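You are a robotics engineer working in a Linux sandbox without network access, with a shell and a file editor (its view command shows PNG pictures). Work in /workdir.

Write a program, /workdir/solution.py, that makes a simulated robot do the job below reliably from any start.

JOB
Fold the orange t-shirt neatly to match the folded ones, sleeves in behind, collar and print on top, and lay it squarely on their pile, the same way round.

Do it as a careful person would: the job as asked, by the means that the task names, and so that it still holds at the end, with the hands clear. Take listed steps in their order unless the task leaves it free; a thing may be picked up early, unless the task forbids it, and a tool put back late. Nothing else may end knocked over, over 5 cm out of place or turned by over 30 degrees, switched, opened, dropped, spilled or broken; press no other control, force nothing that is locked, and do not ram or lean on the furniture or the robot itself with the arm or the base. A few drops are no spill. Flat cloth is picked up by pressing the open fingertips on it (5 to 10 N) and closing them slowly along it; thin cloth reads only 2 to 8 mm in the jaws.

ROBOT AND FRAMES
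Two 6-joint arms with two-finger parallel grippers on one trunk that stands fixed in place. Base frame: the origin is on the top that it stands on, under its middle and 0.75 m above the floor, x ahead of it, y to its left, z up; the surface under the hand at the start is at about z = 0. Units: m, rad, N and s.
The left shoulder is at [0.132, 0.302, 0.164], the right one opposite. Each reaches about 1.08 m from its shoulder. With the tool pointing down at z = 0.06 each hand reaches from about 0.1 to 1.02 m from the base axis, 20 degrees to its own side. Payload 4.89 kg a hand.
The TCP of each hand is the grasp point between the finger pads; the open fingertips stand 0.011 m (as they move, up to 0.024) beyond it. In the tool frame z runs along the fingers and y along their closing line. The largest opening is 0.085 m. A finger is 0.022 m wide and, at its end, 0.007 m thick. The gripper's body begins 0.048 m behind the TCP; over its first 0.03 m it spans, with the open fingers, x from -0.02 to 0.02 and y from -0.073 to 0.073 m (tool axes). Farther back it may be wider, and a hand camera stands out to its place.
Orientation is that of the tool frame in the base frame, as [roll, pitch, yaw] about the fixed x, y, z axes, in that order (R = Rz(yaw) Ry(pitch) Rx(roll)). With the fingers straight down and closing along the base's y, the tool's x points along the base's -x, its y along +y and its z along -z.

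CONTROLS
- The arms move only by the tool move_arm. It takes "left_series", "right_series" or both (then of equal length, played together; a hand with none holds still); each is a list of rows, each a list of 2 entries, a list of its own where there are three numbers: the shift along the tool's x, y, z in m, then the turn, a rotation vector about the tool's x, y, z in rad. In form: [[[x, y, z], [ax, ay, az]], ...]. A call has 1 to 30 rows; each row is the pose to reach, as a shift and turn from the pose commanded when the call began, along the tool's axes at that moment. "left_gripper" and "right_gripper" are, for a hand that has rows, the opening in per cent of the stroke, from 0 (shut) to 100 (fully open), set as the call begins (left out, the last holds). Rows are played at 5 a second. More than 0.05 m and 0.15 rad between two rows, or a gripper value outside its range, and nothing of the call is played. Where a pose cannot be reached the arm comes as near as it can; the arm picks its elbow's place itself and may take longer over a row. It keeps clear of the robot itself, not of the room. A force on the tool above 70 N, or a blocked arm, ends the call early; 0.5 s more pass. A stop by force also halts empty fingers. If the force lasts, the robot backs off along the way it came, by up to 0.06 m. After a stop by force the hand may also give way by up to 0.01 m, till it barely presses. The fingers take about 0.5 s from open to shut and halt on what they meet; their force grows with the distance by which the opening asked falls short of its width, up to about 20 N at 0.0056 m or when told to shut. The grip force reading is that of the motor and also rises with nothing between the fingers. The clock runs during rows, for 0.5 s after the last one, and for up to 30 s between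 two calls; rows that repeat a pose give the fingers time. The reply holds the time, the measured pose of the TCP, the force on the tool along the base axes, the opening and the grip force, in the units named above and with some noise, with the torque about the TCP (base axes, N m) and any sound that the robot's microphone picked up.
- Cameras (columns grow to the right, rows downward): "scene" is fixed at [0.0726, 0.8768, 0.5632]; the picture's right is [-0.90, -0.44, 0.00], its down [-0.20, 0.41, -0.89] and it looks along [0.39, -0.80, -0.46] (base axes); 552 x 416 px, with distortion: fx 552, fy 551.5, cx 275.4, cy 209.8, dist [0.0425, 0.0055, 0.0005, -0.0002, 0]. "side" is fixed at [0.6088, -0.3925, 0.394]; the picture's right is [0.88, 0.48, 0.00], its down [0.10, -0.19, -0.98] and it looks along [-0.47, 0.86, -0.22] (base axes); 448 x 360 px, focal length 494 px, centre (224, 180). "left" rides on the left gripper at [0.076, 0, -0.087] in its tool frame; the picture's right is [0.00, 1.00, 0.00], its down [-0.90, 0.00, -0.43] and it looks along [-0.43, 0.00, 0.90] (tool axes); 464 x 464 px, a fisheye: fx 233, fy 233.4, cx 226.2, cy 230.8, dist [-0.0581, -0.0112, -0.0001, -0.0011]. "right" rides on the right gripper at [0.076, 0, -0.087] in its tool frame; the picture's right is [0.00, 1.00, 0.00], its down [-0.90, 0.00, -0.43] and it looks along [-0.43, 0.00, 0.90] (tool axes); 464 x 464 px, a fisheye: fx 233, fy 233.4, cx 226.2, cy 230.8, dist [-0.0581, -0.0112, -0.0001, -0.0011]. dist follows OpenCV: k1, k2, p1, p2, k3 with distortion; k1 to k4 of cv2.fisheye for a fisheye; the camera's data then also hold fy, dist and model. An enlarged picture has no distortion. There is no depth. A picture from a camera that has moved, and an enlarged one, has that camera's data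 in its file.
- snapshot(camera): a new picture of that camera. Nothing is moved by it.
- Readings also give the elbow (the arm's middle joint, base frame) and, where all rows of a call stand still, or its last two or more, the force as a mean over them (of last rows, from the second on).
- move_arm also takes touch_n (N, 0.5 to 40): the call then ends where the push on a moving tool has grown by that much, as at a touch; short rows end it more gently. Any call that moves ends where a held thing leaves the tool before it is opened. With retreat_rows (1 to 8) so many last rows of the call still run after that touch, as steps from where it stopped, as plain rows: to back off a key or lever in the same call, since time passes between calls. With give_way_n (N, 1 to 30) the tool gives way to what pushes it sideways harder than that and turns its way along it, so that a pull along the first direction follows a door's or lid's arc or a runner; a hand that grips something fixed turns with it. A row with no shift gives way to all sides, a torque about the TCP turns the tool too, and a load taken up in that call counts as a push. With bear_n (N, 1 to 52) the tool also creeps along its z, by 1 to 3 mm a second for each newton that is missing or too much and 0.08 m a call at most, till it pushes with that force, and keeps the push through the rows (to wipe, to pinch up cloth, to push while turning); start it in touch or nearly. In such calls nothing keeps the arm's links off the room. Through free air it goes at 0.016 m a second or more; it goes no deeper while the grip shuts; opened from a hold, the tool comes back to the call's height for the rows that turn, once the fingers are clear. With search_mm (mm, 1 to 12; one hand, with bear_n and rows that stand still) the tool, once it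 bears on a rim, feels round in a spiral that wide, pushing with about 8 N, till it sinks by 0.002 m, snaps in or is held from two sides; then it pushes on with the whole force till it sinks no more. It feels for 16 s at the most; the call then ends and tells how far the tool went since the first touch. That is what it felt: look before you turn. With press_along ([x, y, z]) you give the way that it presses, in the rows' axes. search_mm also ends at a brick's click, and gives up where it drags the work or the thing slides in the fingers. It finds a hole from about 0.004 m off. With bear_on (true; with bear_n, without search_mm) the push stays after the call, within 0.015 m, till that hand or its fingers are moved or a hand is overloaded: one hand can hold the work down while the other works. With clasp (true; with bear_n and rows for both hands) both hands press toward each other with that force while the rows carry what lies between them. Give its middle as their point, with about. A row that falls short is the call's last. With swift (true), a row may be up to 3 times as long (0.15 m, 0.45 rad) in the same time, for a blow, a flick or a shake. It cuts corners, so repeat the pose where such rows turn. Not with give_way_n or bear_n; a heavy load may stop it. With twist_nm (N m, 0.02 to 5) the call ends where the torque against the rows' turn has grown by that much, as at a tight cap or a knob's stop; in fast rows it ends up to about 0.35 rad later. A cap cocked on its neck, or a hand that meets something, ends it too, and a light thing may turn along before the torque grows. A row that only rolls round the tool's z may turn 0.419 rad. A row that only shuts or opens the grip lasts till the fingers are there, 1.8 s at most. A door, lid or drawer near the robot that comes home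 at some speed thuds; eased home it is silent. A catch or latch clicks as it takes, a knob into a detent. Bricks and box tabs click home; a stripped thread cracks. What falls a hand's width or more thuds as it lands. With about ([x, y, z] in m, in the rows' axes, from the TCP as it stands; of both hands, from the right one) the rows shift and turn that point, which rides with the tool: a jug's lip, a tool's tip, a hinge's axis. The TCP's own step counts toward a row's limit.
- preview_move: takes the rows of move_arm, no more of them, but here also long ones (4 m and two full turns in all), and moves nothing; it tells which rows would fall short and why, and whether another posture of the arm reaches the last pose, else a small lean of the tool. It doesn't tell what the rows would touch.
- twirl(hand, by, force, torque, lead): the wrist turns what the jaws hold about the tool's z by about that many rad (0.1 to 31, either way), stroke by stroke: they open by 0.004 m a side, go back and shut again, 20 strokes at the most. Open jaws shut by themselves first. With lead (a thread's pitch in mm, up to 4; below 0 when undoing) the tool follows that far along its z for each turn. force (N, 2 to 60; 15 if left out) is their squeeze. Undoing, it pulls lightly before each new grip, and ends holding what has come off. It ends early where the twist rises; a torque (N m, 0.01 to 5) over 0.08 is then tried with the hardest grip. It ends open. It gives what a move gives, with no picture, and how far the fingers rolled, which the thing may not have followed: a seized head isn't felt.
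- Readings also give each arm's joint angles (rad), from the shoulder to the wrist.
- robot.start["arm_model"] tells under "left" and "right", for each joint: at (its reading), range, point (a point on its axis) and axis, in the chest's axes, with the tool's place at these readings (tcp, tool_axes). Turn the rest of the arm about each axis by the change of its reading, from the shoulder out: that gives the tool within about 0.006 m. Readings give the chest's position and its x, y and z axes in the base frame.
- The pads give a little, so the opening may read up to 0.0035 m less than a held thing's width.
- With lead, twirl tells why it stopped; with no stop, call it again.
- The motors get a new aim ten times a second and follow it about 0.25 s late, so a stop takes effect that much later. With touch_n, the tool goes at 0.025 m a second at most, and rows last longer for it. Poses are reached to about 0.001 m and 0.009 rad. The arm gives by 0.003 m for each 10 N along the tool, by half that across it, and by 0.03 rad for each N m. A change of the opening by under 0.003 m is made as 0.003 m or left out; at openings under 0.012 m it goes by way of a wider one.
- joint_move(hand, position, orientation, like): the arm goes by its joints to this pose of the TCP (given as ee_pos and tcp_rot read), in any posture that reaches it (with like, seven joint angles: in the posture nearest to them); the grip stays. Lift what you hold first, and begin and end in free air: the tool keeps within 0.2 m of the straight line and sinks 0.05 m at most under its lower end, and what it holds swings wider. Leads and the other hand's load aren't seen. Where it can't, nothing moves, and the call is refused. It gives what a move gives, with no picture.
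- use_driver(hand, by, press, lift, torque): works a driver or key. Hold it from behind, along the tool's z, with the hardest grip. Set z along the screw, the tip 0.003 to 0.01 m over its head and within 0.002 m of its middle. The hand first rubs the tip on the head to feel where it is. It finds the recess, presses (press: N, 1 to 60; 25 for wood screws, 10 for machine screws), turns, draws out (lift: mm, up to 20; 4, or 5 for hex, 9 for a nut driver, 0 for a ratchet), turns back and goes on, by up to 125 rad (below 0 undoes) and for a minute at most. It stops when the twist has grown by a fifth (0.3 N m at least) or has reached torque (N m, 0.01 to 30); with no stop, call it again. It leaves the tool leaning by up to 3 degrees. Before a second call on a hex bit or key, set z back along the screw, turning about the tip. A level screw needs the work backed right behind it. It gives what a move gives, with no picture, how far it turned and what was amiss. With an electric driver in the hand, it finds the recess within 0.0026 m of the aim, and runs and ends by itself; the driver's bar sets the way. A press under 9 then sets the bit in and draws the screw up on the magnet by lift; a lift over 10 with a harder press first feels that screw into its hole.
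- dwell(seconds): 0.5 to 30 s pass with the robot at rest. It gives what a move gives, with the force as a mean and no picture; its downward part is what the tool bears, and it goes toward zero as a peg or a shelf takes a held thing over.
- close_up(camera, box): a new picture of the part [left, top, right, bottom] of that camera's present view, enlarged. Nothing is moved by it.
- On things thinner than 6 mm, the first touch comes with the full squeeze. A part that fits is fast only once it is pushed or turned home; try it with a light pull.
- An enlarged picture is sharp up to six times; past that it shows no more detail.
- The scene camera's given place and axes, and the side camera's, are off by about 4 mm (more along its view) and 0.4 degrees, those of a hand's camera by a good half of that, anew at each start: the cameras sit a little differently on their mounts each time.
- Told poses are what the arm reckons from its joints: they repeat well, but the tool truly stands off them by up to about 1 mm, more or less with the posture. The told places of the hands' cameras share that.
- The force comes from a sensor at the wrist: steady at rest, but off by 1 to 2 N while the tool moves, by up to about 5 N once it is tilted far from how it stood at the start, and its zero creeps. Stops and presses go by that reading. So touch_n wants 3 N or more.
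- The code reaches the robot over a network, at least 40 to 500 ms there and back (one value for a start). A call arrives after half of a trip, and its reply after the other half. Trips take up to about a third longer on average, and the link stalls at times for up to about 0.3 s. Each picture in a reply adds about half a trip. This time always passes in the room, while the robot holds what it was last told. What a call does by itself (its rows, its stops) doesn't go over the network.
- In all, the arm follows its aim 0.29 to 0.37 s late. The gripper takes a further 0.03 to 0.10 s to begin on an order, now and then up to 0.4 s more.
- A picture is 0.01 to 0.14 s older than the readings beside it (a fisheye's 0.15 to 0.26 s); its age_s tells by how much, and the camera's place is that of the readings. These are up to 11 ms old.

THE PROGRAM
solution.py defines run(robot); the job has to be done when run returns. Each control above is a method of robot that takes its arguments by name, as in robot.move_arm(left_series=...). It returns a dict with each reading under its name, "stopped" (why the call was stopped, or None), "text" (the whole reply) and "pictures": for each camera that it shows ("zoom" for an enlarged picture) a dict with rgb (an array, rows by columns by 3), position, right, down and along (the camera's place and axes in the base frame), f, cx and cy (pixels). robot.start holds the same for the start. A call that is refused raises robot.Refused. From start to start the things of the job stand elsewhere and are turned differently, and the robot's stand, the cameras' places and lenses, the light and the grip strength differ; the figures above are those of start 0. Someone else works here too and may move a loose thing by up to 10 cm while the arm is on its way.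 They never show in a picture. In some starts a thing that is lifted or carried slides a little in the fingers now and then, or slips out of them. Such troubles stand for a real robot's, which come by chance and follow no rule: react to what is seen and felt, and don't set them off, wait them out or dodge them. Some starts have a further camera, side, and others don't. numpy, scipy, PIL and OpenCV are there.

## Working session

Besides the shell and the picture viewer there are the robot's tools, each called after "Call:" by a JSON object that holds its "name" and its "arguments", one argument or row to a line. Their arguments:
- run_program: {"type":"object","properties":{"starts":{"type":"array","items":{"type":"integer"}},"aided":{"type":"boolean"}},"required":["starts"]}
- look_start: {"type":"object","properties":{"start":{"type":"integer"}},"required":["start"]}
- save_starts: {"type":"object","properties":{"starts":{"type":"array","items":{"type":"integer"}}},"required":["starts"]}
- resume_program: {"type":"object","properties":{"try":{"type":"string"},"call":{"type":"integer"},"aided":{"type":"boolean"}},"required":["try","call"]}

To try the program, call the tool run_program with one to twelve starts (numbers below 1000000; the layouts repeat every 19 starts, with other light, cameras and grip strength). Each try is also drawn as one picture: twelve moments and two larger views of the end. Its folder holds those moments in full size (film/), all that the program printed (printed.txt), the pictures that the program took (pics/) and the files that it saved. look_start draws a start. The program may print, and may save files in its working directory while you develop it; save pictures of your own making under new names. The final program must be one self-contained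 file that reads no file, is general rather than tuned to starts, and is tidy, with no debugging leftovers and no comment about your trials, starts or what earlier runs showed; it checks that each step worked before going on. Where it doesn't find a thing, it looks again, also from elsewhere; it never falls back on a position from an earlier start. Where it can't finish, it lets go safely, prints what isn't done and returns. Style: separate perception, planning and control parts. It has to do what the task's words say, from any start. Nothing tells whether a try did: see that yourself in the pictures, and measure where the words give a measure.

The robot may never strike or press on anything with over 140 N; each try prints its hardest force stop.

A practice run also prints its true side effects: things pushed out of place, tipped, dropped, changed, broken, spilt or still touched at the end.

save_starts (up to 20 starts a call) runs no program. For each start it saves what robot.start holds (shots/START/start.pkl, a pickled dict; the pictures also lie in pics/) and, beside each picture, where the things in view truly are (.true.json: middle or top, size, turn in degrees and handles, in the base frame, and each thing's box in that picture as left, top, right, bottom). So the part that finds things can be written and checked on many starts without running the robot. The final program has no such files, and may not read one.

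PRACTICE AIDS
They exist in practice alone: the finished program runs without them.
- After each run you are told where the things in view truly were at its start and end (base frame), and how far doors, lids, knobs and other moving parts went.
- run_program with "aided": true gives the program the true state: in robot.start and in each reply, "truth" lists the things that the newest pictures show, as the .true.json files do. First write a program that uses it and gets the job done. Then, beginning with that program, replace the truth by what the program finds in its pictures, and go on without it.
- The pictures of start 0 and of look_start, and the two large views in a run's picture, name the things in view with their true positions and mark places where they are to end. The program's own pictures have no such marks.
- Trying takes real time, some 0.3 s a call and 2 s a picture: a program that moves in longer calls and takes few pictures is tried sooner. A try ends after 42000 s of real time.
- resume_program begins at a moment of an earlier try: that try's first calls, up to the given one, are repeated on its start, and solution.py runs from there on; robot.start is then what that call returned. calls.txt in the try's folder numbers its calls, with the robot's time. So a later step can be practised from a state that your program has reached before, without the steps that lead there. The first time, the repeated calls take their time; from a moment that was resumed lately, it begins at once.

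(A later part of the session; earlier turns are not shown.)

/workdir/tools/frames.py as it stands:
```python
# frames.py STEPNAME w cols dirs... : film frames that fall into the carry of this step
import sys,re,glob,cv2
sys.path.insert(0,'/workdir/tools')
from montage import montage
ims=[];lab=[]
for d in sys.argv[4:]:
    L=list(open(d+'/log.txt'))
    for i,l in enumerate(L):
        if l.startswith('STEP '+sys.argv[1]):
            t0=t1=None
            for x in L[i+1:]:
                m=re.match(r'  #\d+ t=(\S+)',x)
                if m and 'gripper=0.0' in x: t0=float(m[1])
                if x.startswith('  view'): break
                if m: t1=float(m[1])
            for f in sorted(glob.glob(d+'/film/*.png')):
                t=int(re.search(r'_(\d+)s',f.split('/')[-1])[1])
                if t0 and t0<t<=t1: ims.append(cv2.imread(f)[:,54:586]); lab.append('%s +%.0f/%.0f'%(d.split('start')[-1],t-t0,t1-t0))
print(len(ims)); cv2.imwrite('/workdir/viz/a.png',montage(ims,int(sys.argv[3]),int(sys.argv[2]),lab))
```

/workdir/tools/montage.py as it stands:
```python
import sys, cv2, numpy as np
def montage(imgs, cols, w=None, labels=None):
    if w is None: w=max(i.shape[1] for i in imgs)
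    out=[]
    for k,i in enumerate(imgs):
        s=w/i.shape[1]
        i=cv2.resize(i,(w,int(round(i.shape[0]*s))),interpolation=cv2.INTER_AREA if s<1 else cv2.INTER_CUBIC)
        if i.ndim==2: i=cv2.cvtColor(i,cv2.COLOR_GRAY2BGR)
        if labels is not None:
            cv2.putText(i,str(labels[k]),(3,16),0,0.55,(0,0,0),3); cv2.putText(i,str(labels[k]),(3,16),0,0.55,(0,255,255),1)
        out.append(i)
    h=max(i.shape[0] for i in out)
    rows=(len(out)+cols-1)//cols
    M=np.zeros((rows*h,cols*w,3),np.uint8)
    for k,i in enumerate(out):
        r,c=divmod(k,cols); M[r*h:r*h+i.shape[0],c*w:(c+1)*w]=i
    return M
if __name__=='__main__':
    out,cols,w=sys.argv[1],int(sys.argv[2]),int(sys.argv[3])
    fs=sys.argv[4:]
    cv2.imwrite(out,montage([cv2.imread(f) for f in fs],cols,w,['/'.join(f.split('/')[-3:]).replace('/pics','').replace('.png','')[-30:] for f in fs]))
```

View /workdir/viz/b.png

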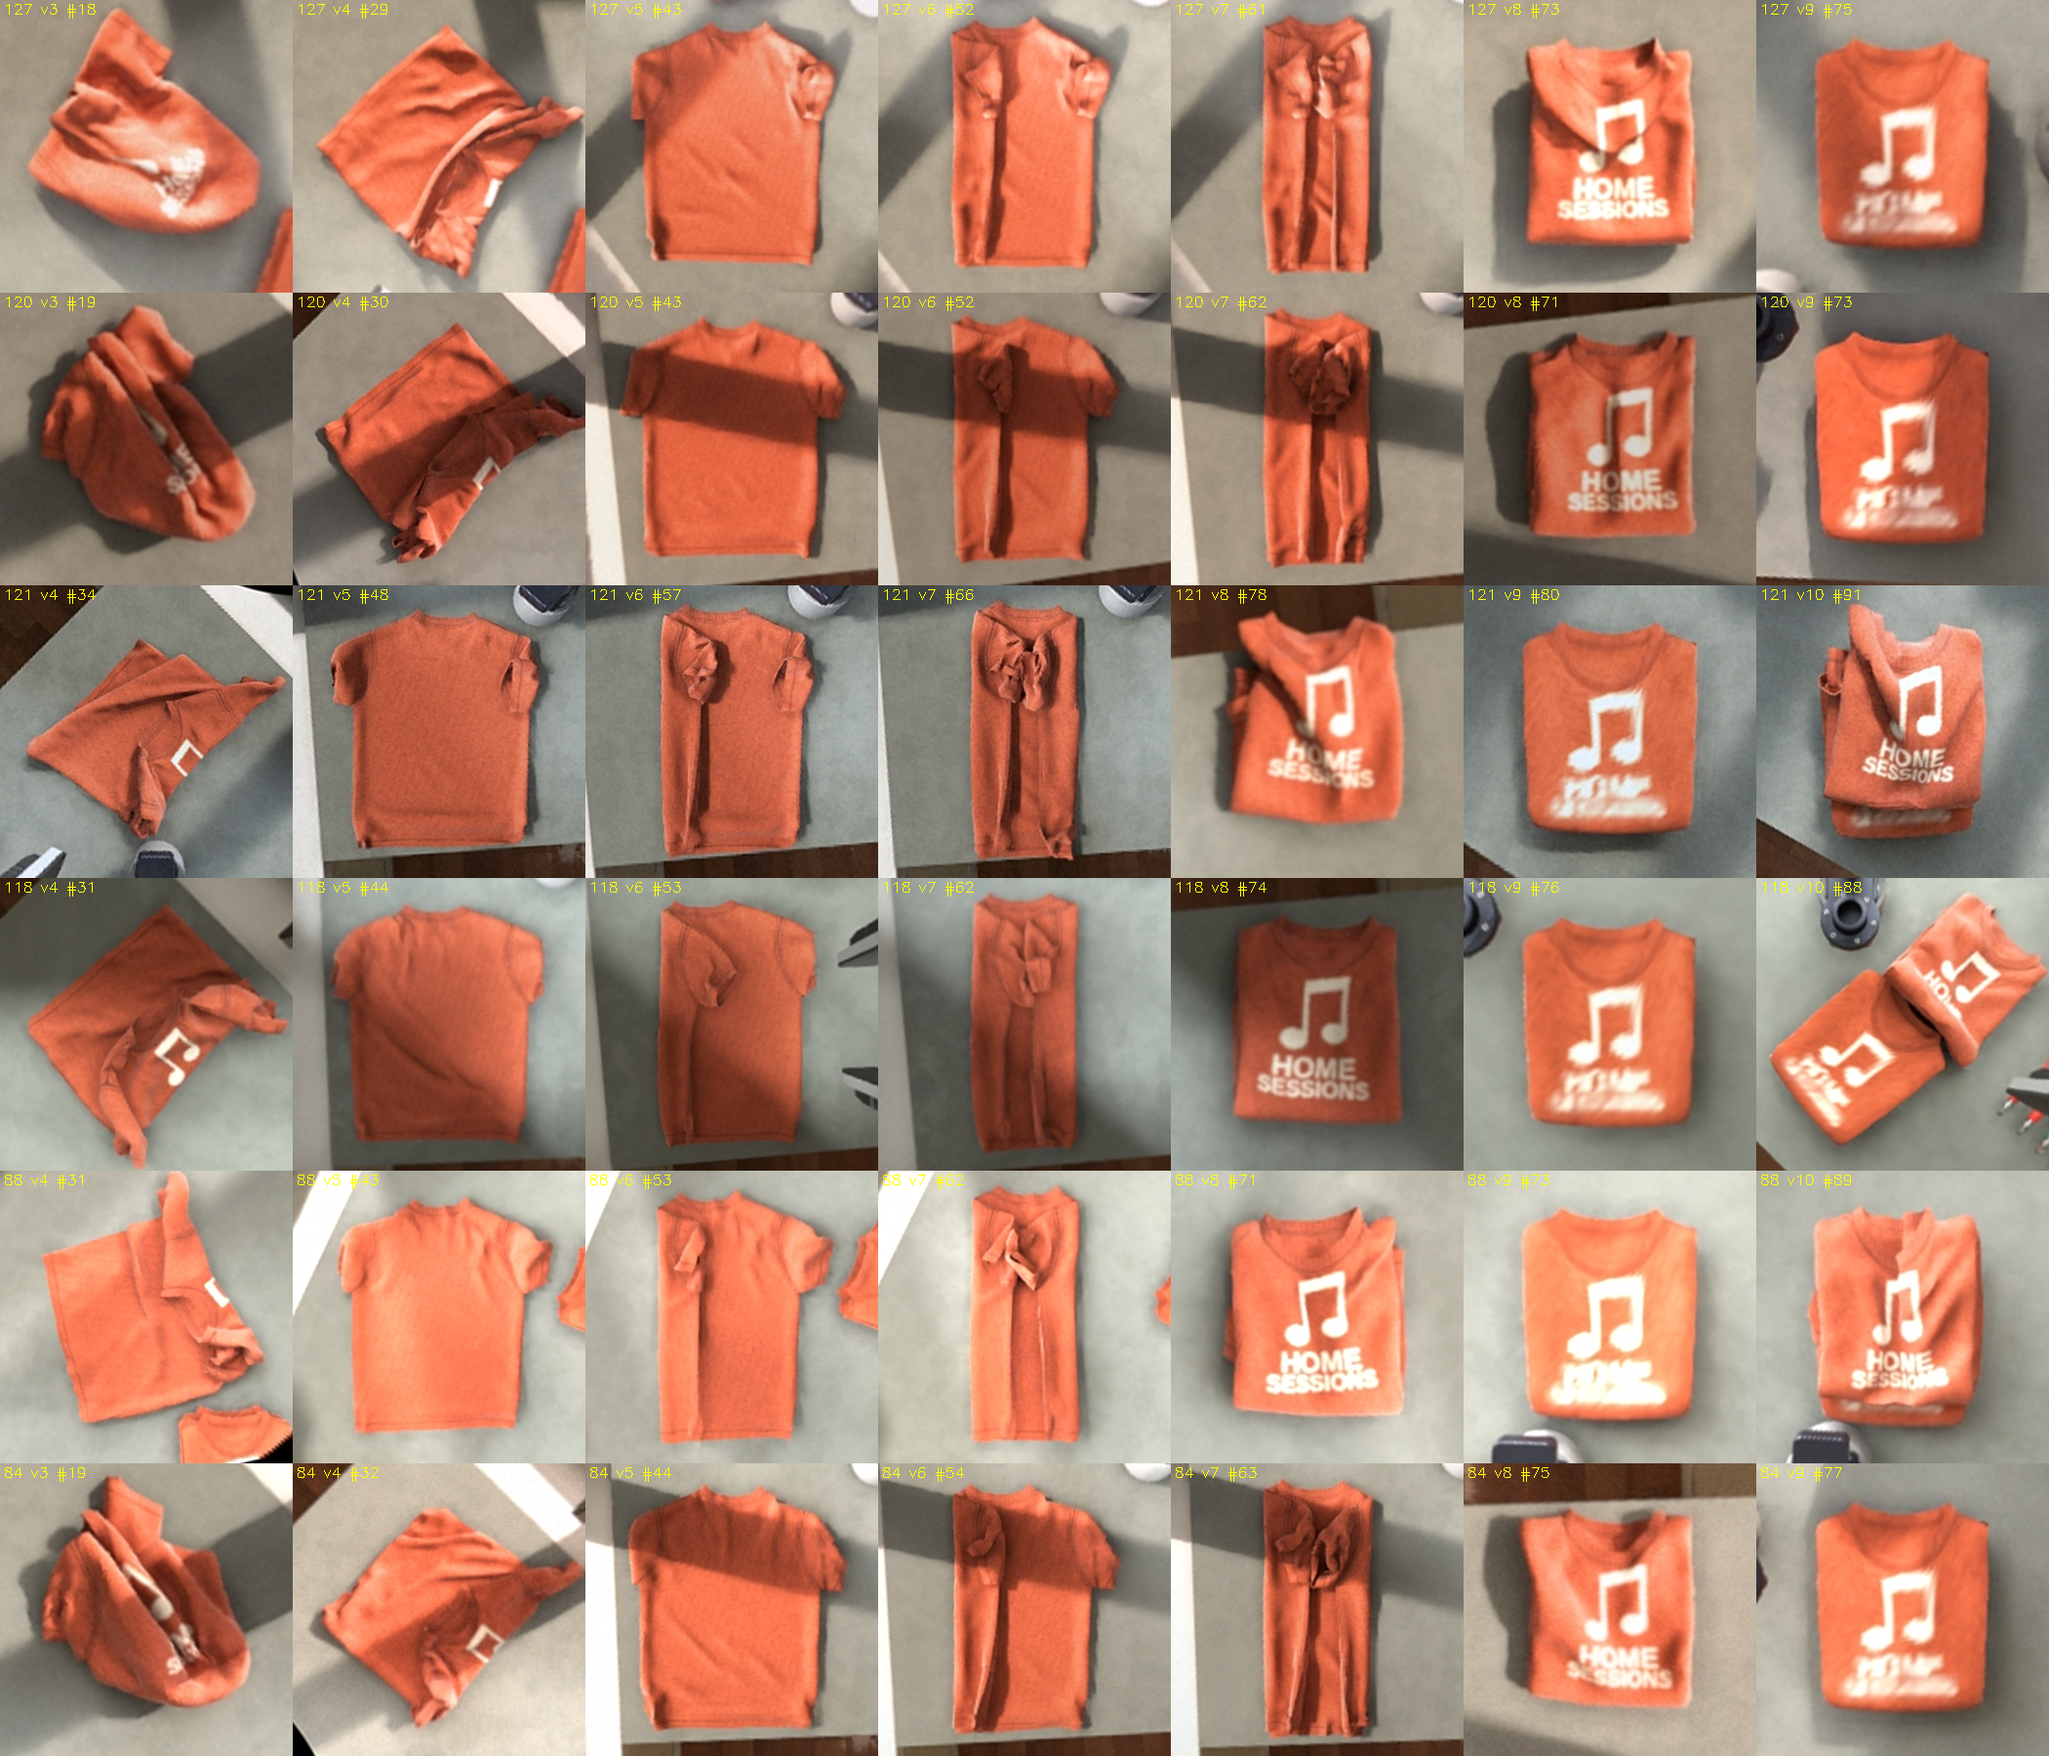

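View /workdir/viz/c.png

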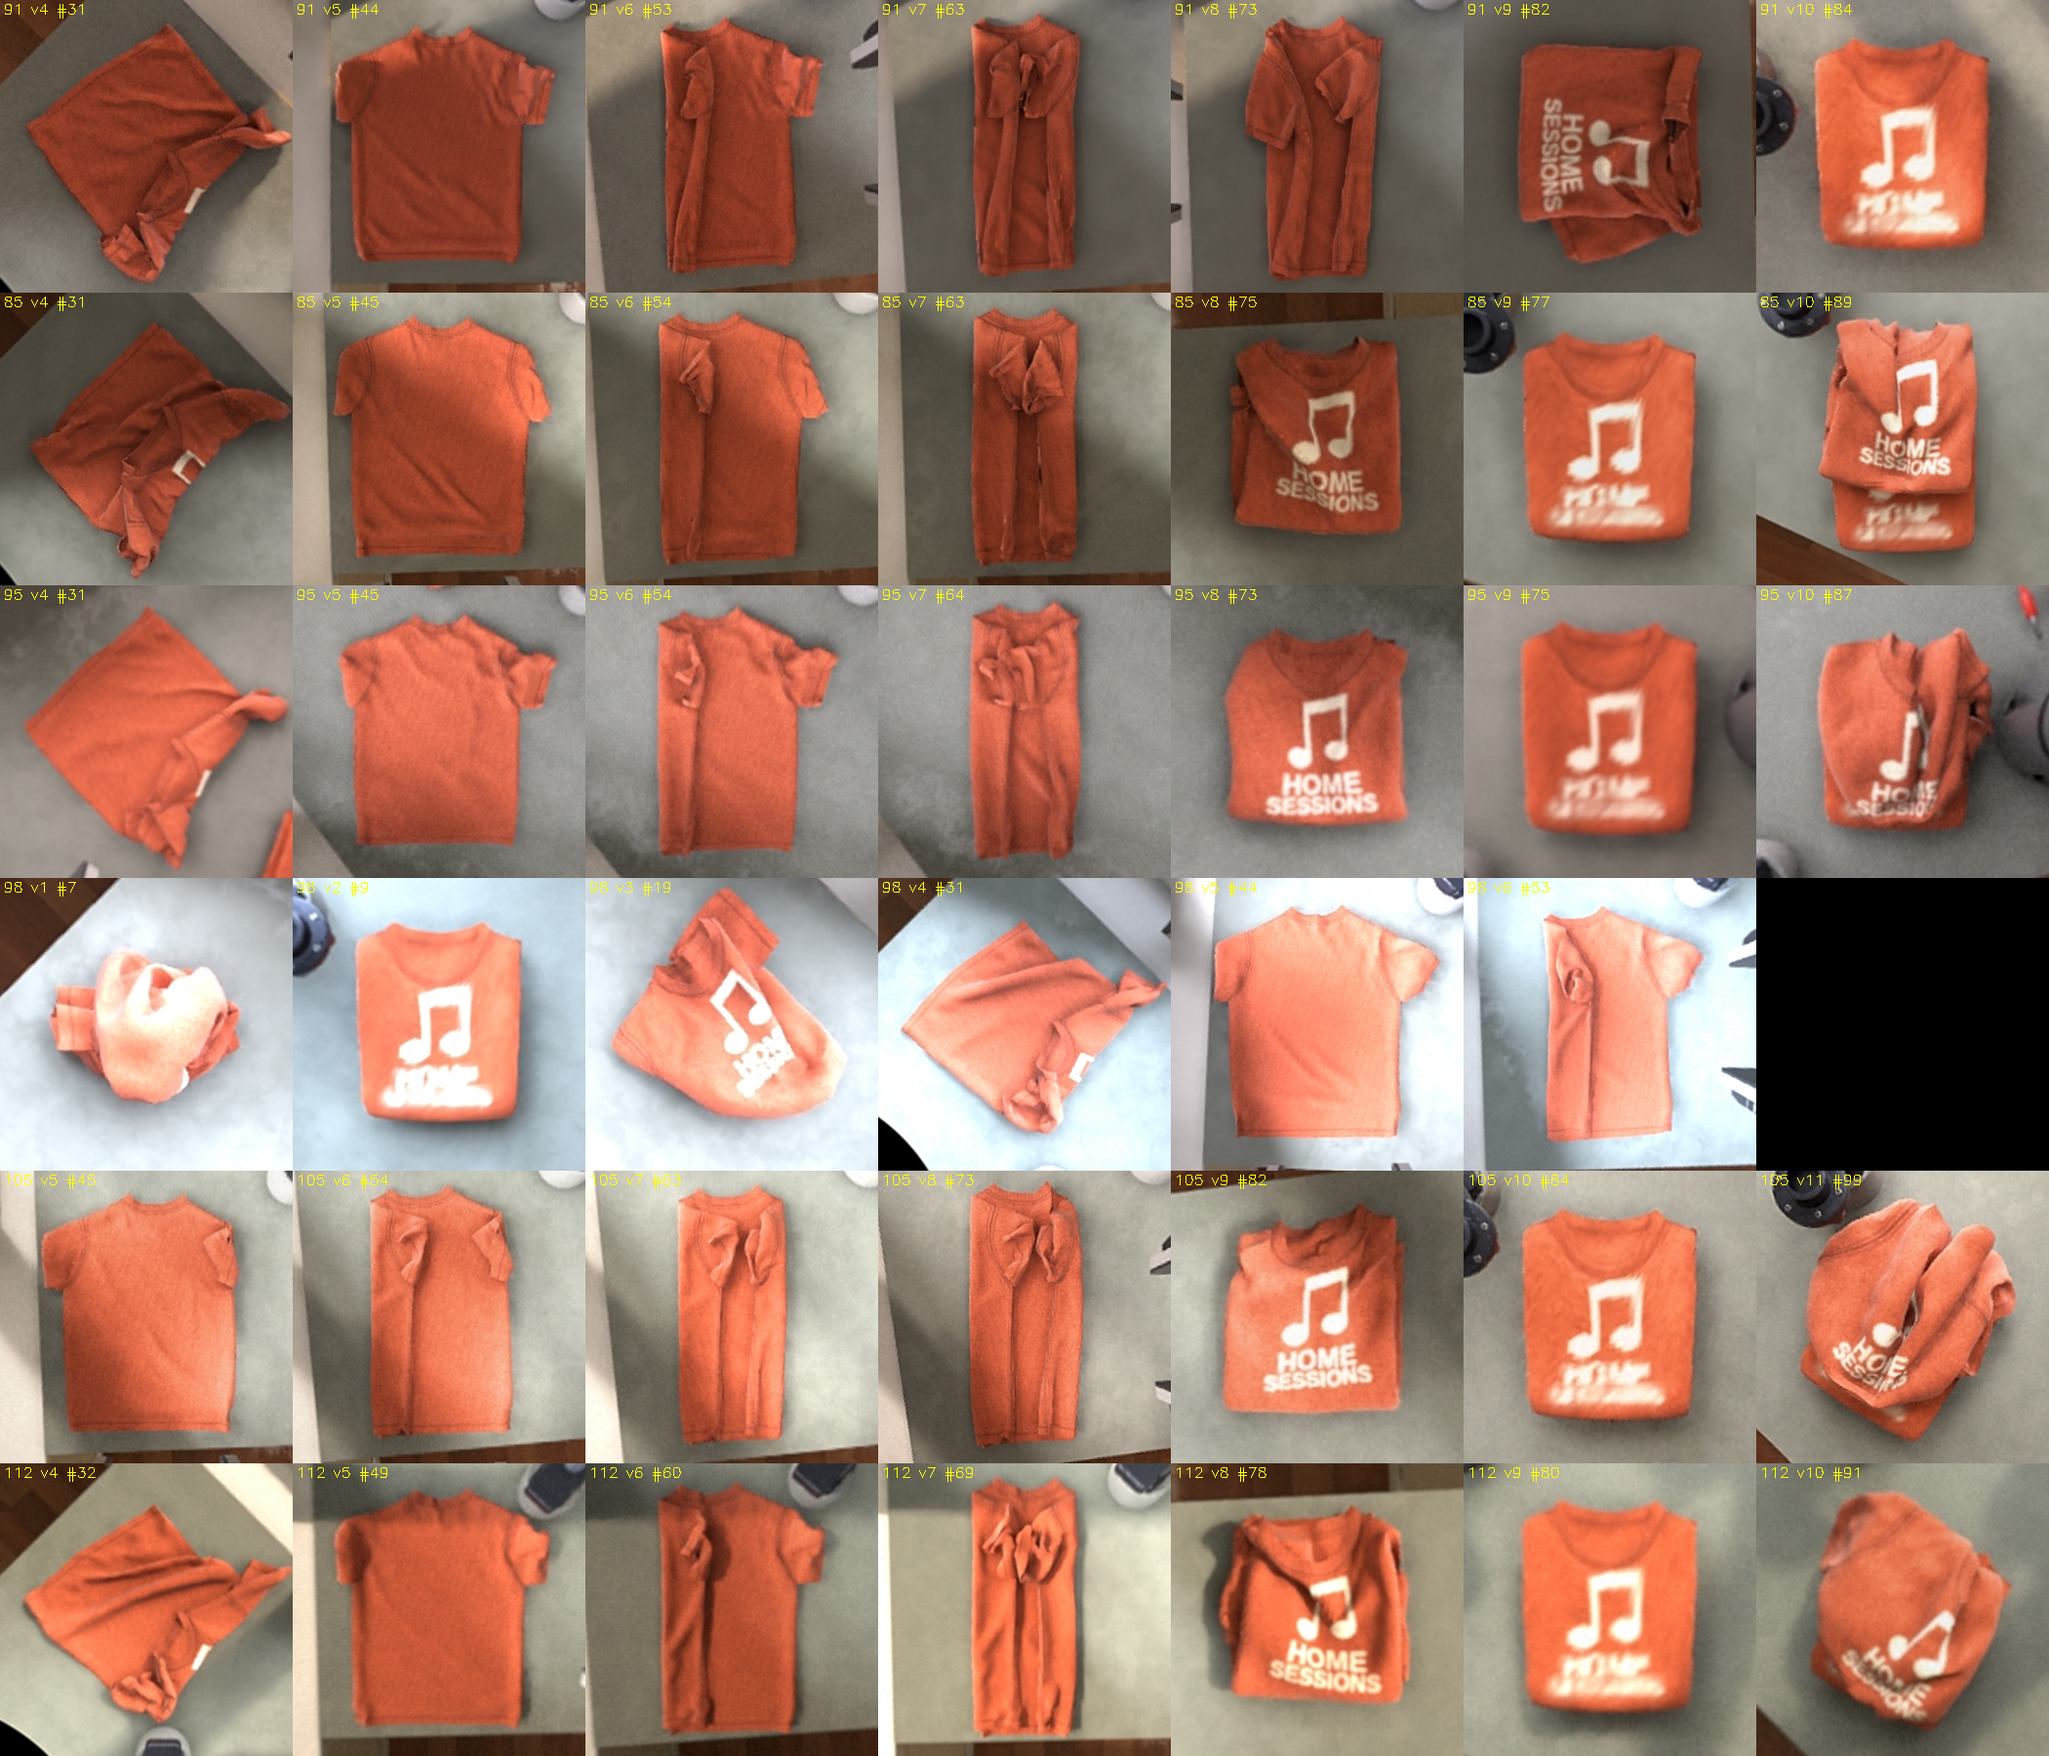

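```bash
cd /workdir; export OMP_NUM_THREADS=1 OPENBLAS_NUM_THREADS=1; python3 tools/frames.py plan_tow 400 5 runs/018_* runs/020_*; diff /tmp/src_018/3_control.py src/3_control.py; for d in runs/018_* runs/020_*; do echo "== $d"; awk '/STEP plan_tow/{f=1} /^PILE/{p[++n]=$0} f&&/CARRY/{print} END{print p[n-3],p[n-2]; print p[n-1],p[n]}' $d/log.txt | sed "s/PILE {'centre': //g"; done; cat runs/020_start88/pics/*.true.json | head -c 100; ls runs/020_start88/pics | head -50
```

```text
7
5c5,6
< EMPTY, PINCH_FORCE, TAUT_FORCE = 0.0008, 6.0, 3.0
---
> EMPTY, PINCH_FORCE, TAUT_FORCE, RELEASE_OPENING = 0.0008, 6.0, 3.0, 0.022
> SLIPPED, TOUCHED = "left the tool", "as much as was asked"
63a65,66
>         if self.reading["stopped"] and not any(reason in self.reading["stopped"] for reason in (SLIPPED, TOUCHED)):
>             raise Trouble("a hand was stopped on its way")
86a90,92
>             for hand in HANDS:
>                 away = unit(heading(self.poses[hand] - self.poses[OTHER[hand]]))
>                 self.follow({hand: self.poses[hand] + (*(0.04 * away), 0.02, 0, 0, 0)})
122,123d127
<             if "left the tool" not in self.reading["stopped"]:
<                 raise Trouble("a hand was stopped on its way")
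151c155
<         self.hold(paths, 0.85 * move.opening)
---
>         self.hold(paths, max(move.opening - 0.018, RELEASE_OPENING))
== runs/018_start57
CARRY cost 0.1 gap 0.034 cpu 0.2 l [0.39, 0.067] yaw -35 lean [0.0, 0.0]
[0.115, -0.224, 0.031]} [0.121, -0.223, 0.01]}
[0.115, -0.224, 0.031]} [0.121, -0.223, 0.01]}
== runs/018_start58
CARRY cost 1.1 gap 0.023 cpu 0.2 r [0.361, -0.012] yaw 127 lean [0.0, 0.0]
[-0.26, -0.06, 0.031]} [-0.251, -0.061, 0.01]}
[-0.269, -0.055, 0.031]} [-0.252, -0.061, 0.01]}
== runs/018_start60
CARRY cost 3.1 gap 0.023 cpu 0.2 r [0.369, 0.037] yaw 135 lean [0.0, 0.0]
[-0.223, -0.031, 0.031]} [-0.22, -0.037, 0.01]}
[-0.232, -0.019, 0.031]} [-0.221, -0.036, 0.01]}
== runs/018_start62
[0.108, -0.197, 0.031]} [0.113, -0.194, 0.01]}
[0.108, -0.197, 0.031]} [0.113, -0.194, 0.01]}
== runs/018_start63
CARRY cost 2.5 gap 0.020 cpu 0.2 r [0.364, -0.027] yaw 130 lean [0.0, 0.0]
[-0.24, -0.024, 0.031]} [-0.232, -0.028, 0.01]}
[-0.24, -0.024, 0.031]} [-0.232, -0.028, 0.01]}
== runs/018_start64
CARRY cost 0.1 gap 0.034 cpu 0.1 r [0.355, 0.004] yaw 127 lean [0.0, 0.0]
[-0.286, -0.051, 0.031]} [-0.282, -0.053, 0.01]}
[-0.286, -0.051, 0.031]} [-0.282, -0.053, 0.01]}
== runs/018_start65
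CARRY cost 3.3 gap 0.021 cpu 0.2 r [0.381, -0.011] yaw 134 lean [0.0, 0.0]
[-0.206, -0.097, 0.031]} [-0.198, -0.102, 0.01]}
[-0.206, -0.097, 0.031]} [-0.198, -0.102, 0.01]}
== runs/018_start69
[0.185, -0.069, 0.031]} [0.193, -0.067, 0.01]}
[0.185, -0.069, 0.031]} [0.193, -0.067, 0.01]}
== runs/018_start70
[0.135, -0.206, 0.031]} [0.141, -0.206, 0.01]}
[0.135, -0.206, 0.031]} [0.141, -0.206, 0.01]}
== runs/018_start72
[-0.198, -0.056, 0.031]} [-0.197, -0.065, 0.01]}
[-0.198, -0.056, 0.031]} [-0.197, -0.065, 0.01]}
== runs/018_start73
[0.128, -0.183, 0.031]} [0.136, -0.174, 0.01]}
[0.128, -0.183, 0.031]} [0.136, -0.174, 0.01]}
== runs/018_start74
CARRY cost 1.1 gap 0.024 cpu 0.2 r [0.495, 0.112] yaw -58 lean [0.0, 0.0]
[-0.269, -0.053, 0.031]} [-0.26, -0.054, 0.01]}
[-0.271, -0.053, 0.031]} [-0.26, -0.054, 0.01]}
== runs/020_start105
CARRY cost 0.4 gap 0.029 cpu 0.2 r [0.352, -0.015] yaw 127 lean [0.0, 0.0]
[-0.207, -0.076, 0.031]} [-0.195, -0.076, 0.01]}
[-0.207, -0.076, 0.031]} [-0.195, -0.076, 0.01]}
== runs/020_start112
CARRY cost 0.9 gap 0.027 cpu 0.2 r [0.302, 0.019] yaw 132 lean [0.0, 0.0]
[-0.269, -0.053, 0.031]} [-0.26, -0.054, 0.01]}
[-0.269, -0.053, 0.031]} [-0.26, -0.054, 0.01]}
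== runs/020_start118
CARRY cost 4.1 gap 0.013 cpu 0.2 l [0.371, 0.053] yaw -50 lean [0.0, 0.0]
[-0.238, -0.021, 0.01]} [-0.239, -0.012, 0.031]}
[-0.239, -0.012, 0.031]} [-0.238, -0.021, 0.01]}
== runs/020_start120
CARRY cost 4.1 gap 0.014 cpu 0.2 l [0.365, 0.0] yaw -52 lean [0.0, 0.0]
[-0.24, -0.024, 0.031]} [-0.232, -0.028, 0.01]}
[-0.232, -0.028, 0.01]} [-0.24, -0.024, 0.031]}
== runs/020_start121
CARRY cost 0.8 gap 0.031 cpu 0.1 r [0.319, 0.039] yaw 128 lean [0.0, 0.0]
[-0.282, -0.053, 0.01]} [-0.286, -0.051, 0.031]}
[-0.312, -0.043, 0.031]} [-0.29, -0.051, 0.01]}
== runs/020_start127
CARRY cost 1.0 gap 0.030 cpu 0.2 l [0.385, 0.091] yaw -36 lean [0.0, 0.0]
[0.135, -0.206, 0.031]} [0.141, -0.206, 0.01]}
[0.135, -0.206, 0.031]} [0.141, -0.206, 0.01]}
== runs/020_start84
CARRY cost 3.8 gap 0.017 cpu 0.2 l [0.381, -0.001] yaw -46 lean [0.0, 0.0]
[-0.206, -0.097, 0.031]} [-0.198, -0.102, 0.01]}
[-0.206, -0.097, 0.031]} [-0.198, -0.102, 0.01]}
== runs/020_start85
CARRY cost 2.5 gap 0.024 cpu 0.2 r [0.379, 0.001] yaw 132 lean [0.0, 0.0]
[-0.206, -0.065, 0.01]} [-0.215, -0.064, 0.031]}
[-0.275, -0.041, 0.031]} [-0.23, -0.057, 0.01]}
== runs/020_start88
CARRY cost 0.1 gap 0.030 cpu 0.2 r [0.473, 0.134] yaw 27 lean [0.0, 0.0]
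[0.193, -0.067, 0.01]} [0.185, -0.069, 0.031]}
[0.173, -0.069, 0.031]} [0.191, -0.067, 0.01]}
== runs/020_start91
[-0.198, -0.056, 0.031]} [-0.197, -0.065, 0.01]}
[-0.198, -0.056, 0.031]} [-0.197, -0.065, 0.01]}
== runs/020_start95
CARRY cost 1.0 gap 0.020 cpu 0.2 r [0.393, 0.045] yaw -34 lean [0.0, 0.0]
[0.115, -0.224, 0.031]} [0.121, -0.223, 0.01]}
[0.115, -0.224, 0.031]} [0.121, -0.223, 0.01]}
== runs/020_start98
 
[-0.223, -0.031, 0.031]} [-0.22, -0.037, 0.01]}
000_left.json
000_left.png
000_right.json
000_right.png
000_scene.json
000_scene.png
000_side.json
000_side.png
002_left.json
002_left.png
003_right.json
003_right.png
006_right.json
006_right.png
008_left.json
008_left.png
011_right.json
011_right.png
014_left.json
014_left.png
024_left.json
024_left.png
026_left.json
026_left.png
040_right.json
040_right.png
043_left.json
043_left.png
048_scene.json
048_scene.png
049_side.json
049_side.png
055_right.json
055_right.png
058_left.json
058_left.png
067_right.json
067_right.png
070_left.json
070_left.png
078_right.json
078_right.png
081_left.json
081_left.png
089_right.json
089_right.png
092_right.json
092_right.png
094_right.json
094_right.pngcat: 'runs/020_start88/pics/*.true.json': No such file or directory
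```

View /workdir/viz/a.png

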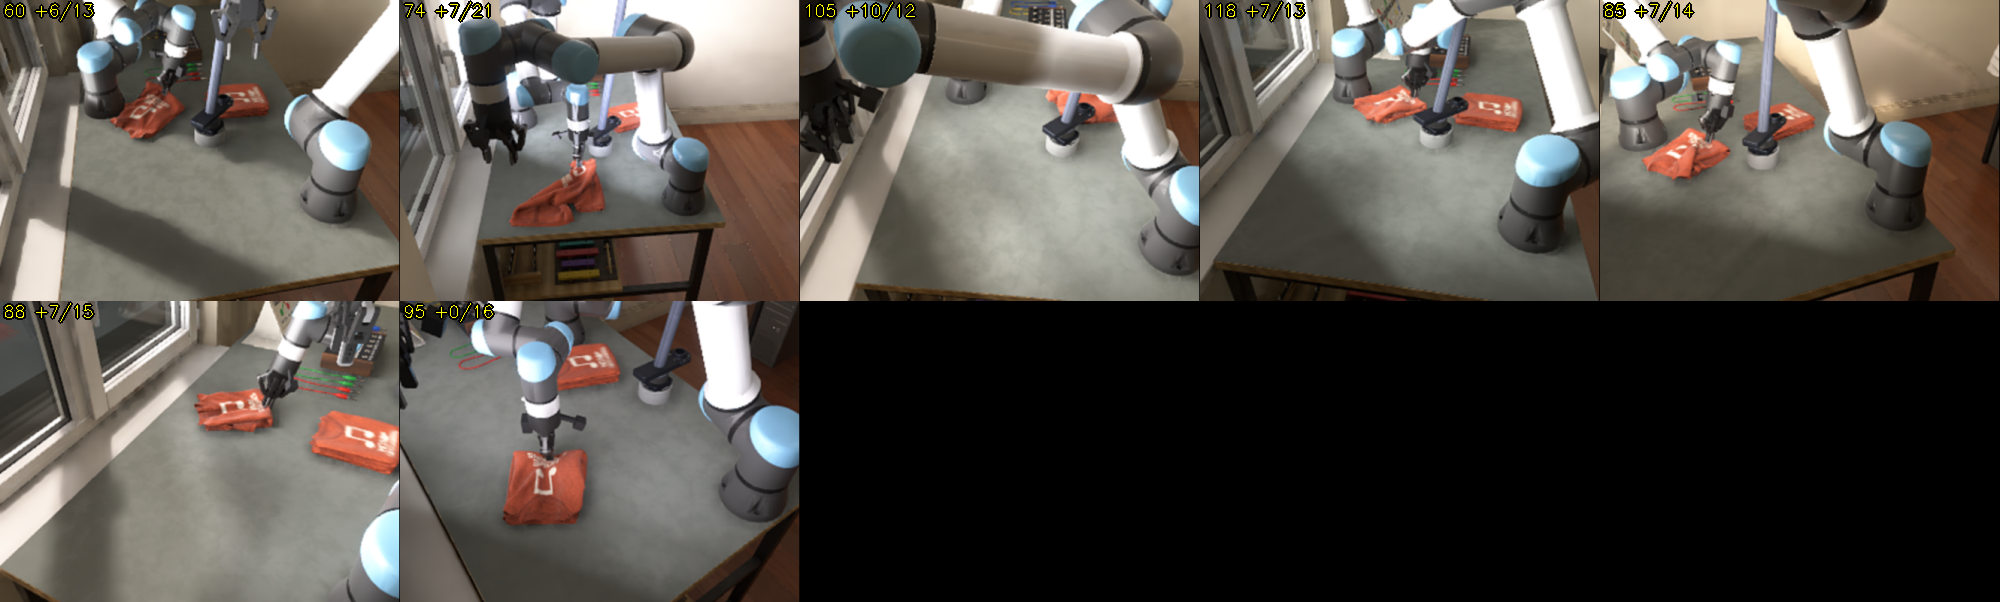

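```bash
cd /workdir; export OMP_NUM_THREADS=1 OPENBLAS_NUM_THREADS=1; python3 tools/montage.py viz/b.png 5 400 runs/020_*/x_tow_*.png; python3 tools/top.py 330 -3 0 runs/018_start{57,58,60,63,64,65}; python3 - <<'E'
import pickle,json,glob
f=sorted(glob.glob('shots/*/pics/*scene*.true.json')+glob.glob('shots/*/*scene*.true.json'))[0]
print(f); print(open(f).read()[:2500])
E
```

```text
shots/0/pics/000_scene.true.json
{"time_s": 0.0, "things": [{"name": "orange t-shirt", "centre": [0.285, 0.34, 0.034], "corners": [[0.237, 0.27, 0.008], [0.349, 0.259, 0.011], [0.326, 0.431, 0.007], [0.214, 0.434, 0.003]], "top_z": 0.113, "own_corners": [[0.365, 0.335, 0.001], [0.293, 0.332, 0.001], [0.243, 0.441, 0.001], [0.331, 0.273, 0.001]], "lies_open": 0.18, "neck": [0.206, 0.361, 0.01], "box": [245, 305, 366, 420]}, {"name": "window handle", "centre": [0.779, 0.006, 0.377], "handles": [[0.771, 0.006, 0.338]], "moves": "turns", "axis": [-1.0, 0.0, 0.0], "pivot": [0.813, 0.006, 0.418], "now": 0.0, "shut_open": [0.0, 90.0], "box": [144, 54, 154, 78]}]}
```

View /workdir/viz/b.png

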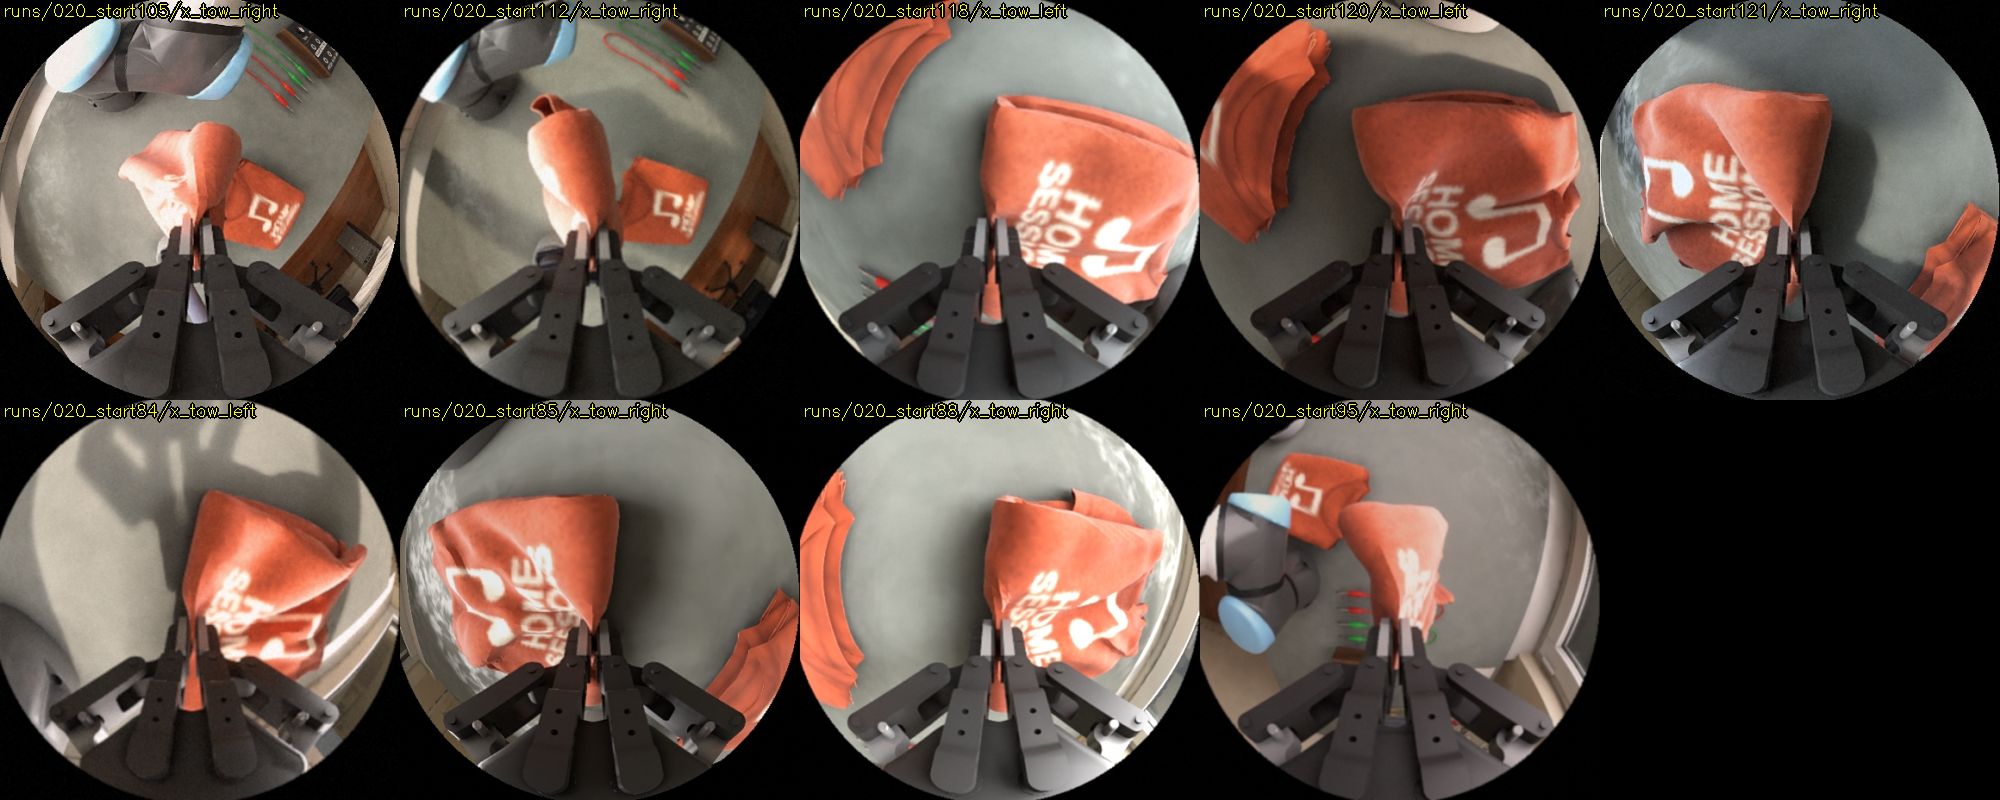

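View /workdir/viz/a.png

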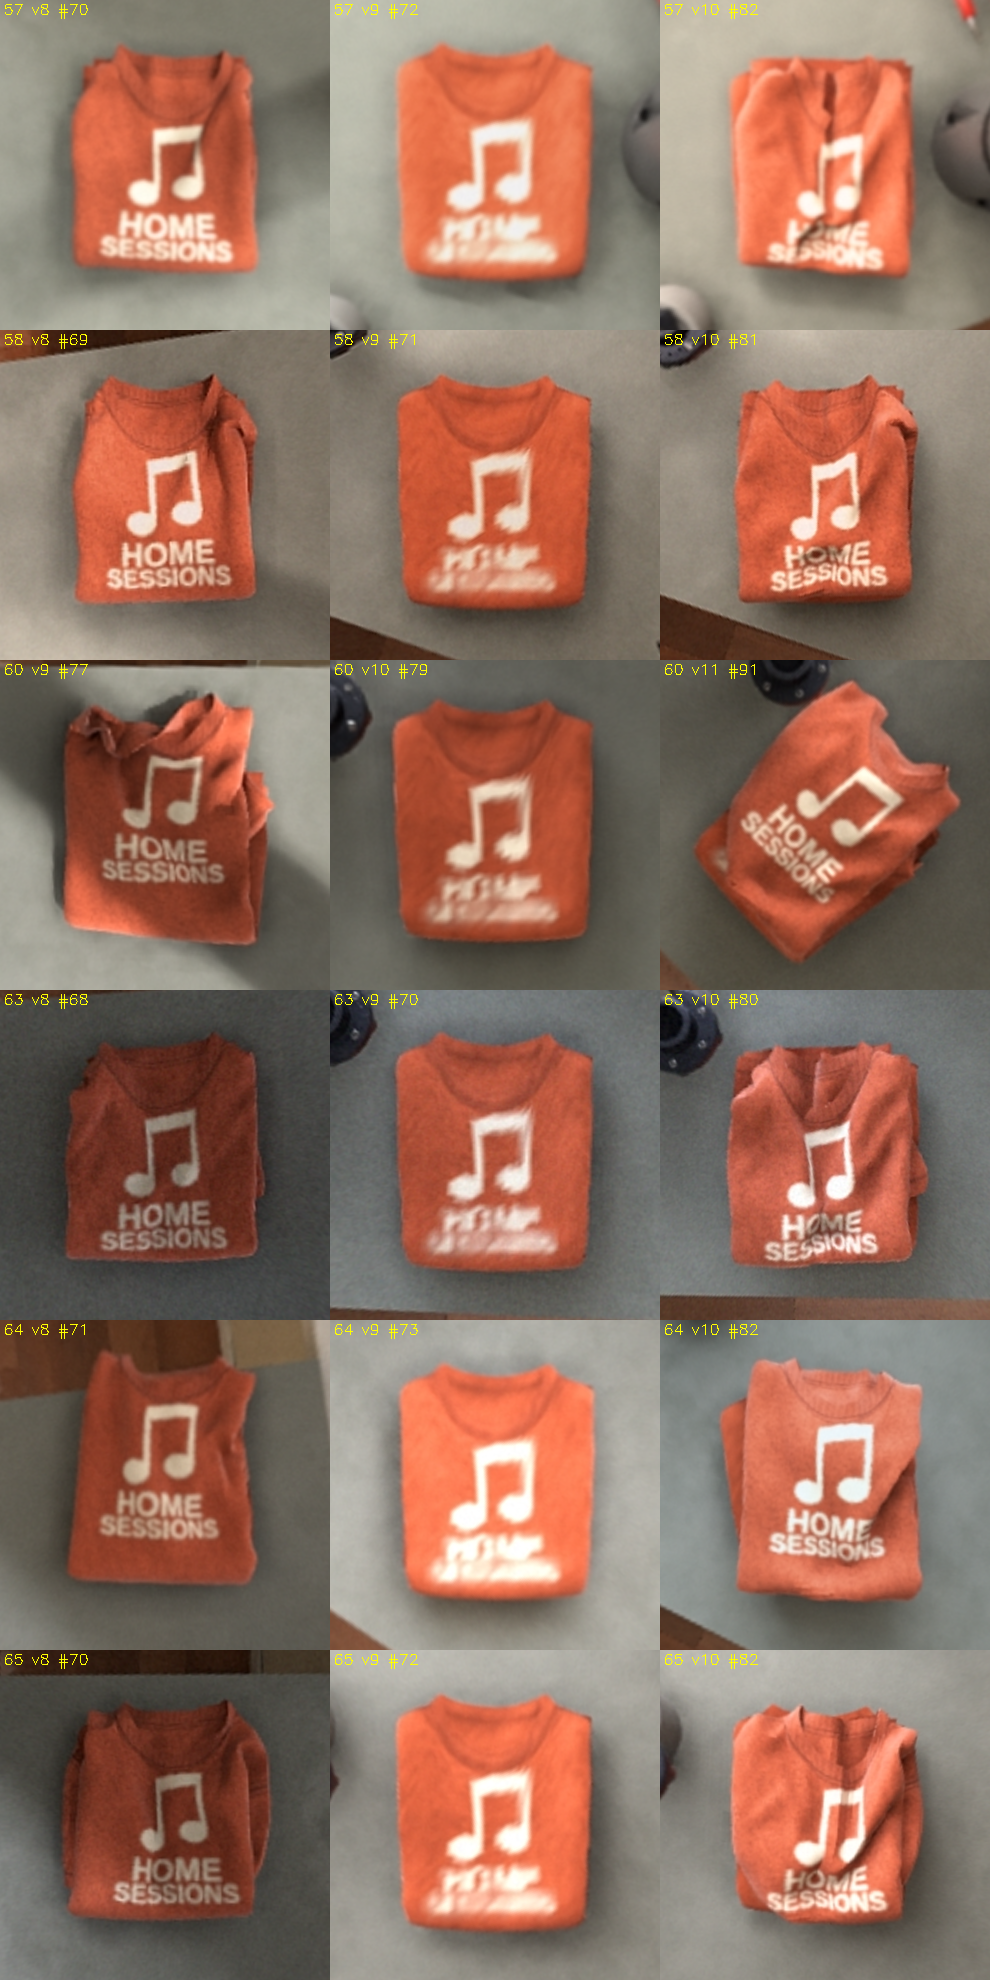

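```bash
cd /workdir; python3 - <<'E'
import glob,re,collections
tot=collections.Counter()
for d in sorted(glob.glob('runs/01[4-8]_*')+glob.glob('runs/020_*')):
    try: L=open(d+'/log.txt').read().split('\n')
    except: continue
    step=None; ev=[]; closes=0
    for i,l in enumerate(L):
        if l.startswith('STEP'): step=l.split()[1][5:]; closes=0
        if 'gripper=0.0' in l:
            closes+=1
            if closes==1: tot[step]+=1
            if 'o=0.000' in l: ev.append('empty:'+step)
        if 'left the tool' in l:
            ev.append('SLIP:%s %s'%(step,re.findall(r'[lr] \[[^\]]*\] o=\S+',l)+[l.split('STOP')[1][:50]]))
    if ev: print(d[5:],ev)
print(tot)
E
```

```text
018_start60 ['empty:half_fold', 'empty:half_fold']
018_start62 ["SLIP:corner_lift ['l [0.29, 0.252, 0.48] o=0.0061', 'r [0.606, 0.014, 0.48] o=0.0000', ' stopped in row 3 (right hand): the held thing lef']"]
018_start72 ['empty:side_fold']
018_start73 ['empty:half_fold', 'empty:half_fold', 'empty:half_fold']
020_start105 ["SLIP:half_fold ['l [0.19, -0.059, 0.118] o=0.0028', 'r [0.283, -0.174, 0.118] o=0.0000', ' stopped in row 4 (right hand): the held thing lef']"]
020_start118 ['empty:half_fold']
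020_start121 ['empty:half_fold']
020_start127 ['empty:half_fold']
020_start84 ['empty:half_fold']
020_start85 ['empty:half_fold']
020_start91 ['empty:half_fold']
020_start98 ['empty:side_fold', 'empty:side_fold', 'empty:side_fold']
Counter({'side_fold': 44, 'draw_out': 24, 'corner_lift': 24, 'hem_lift': 23, 'half_fold': 23, 'tow': 16})
```

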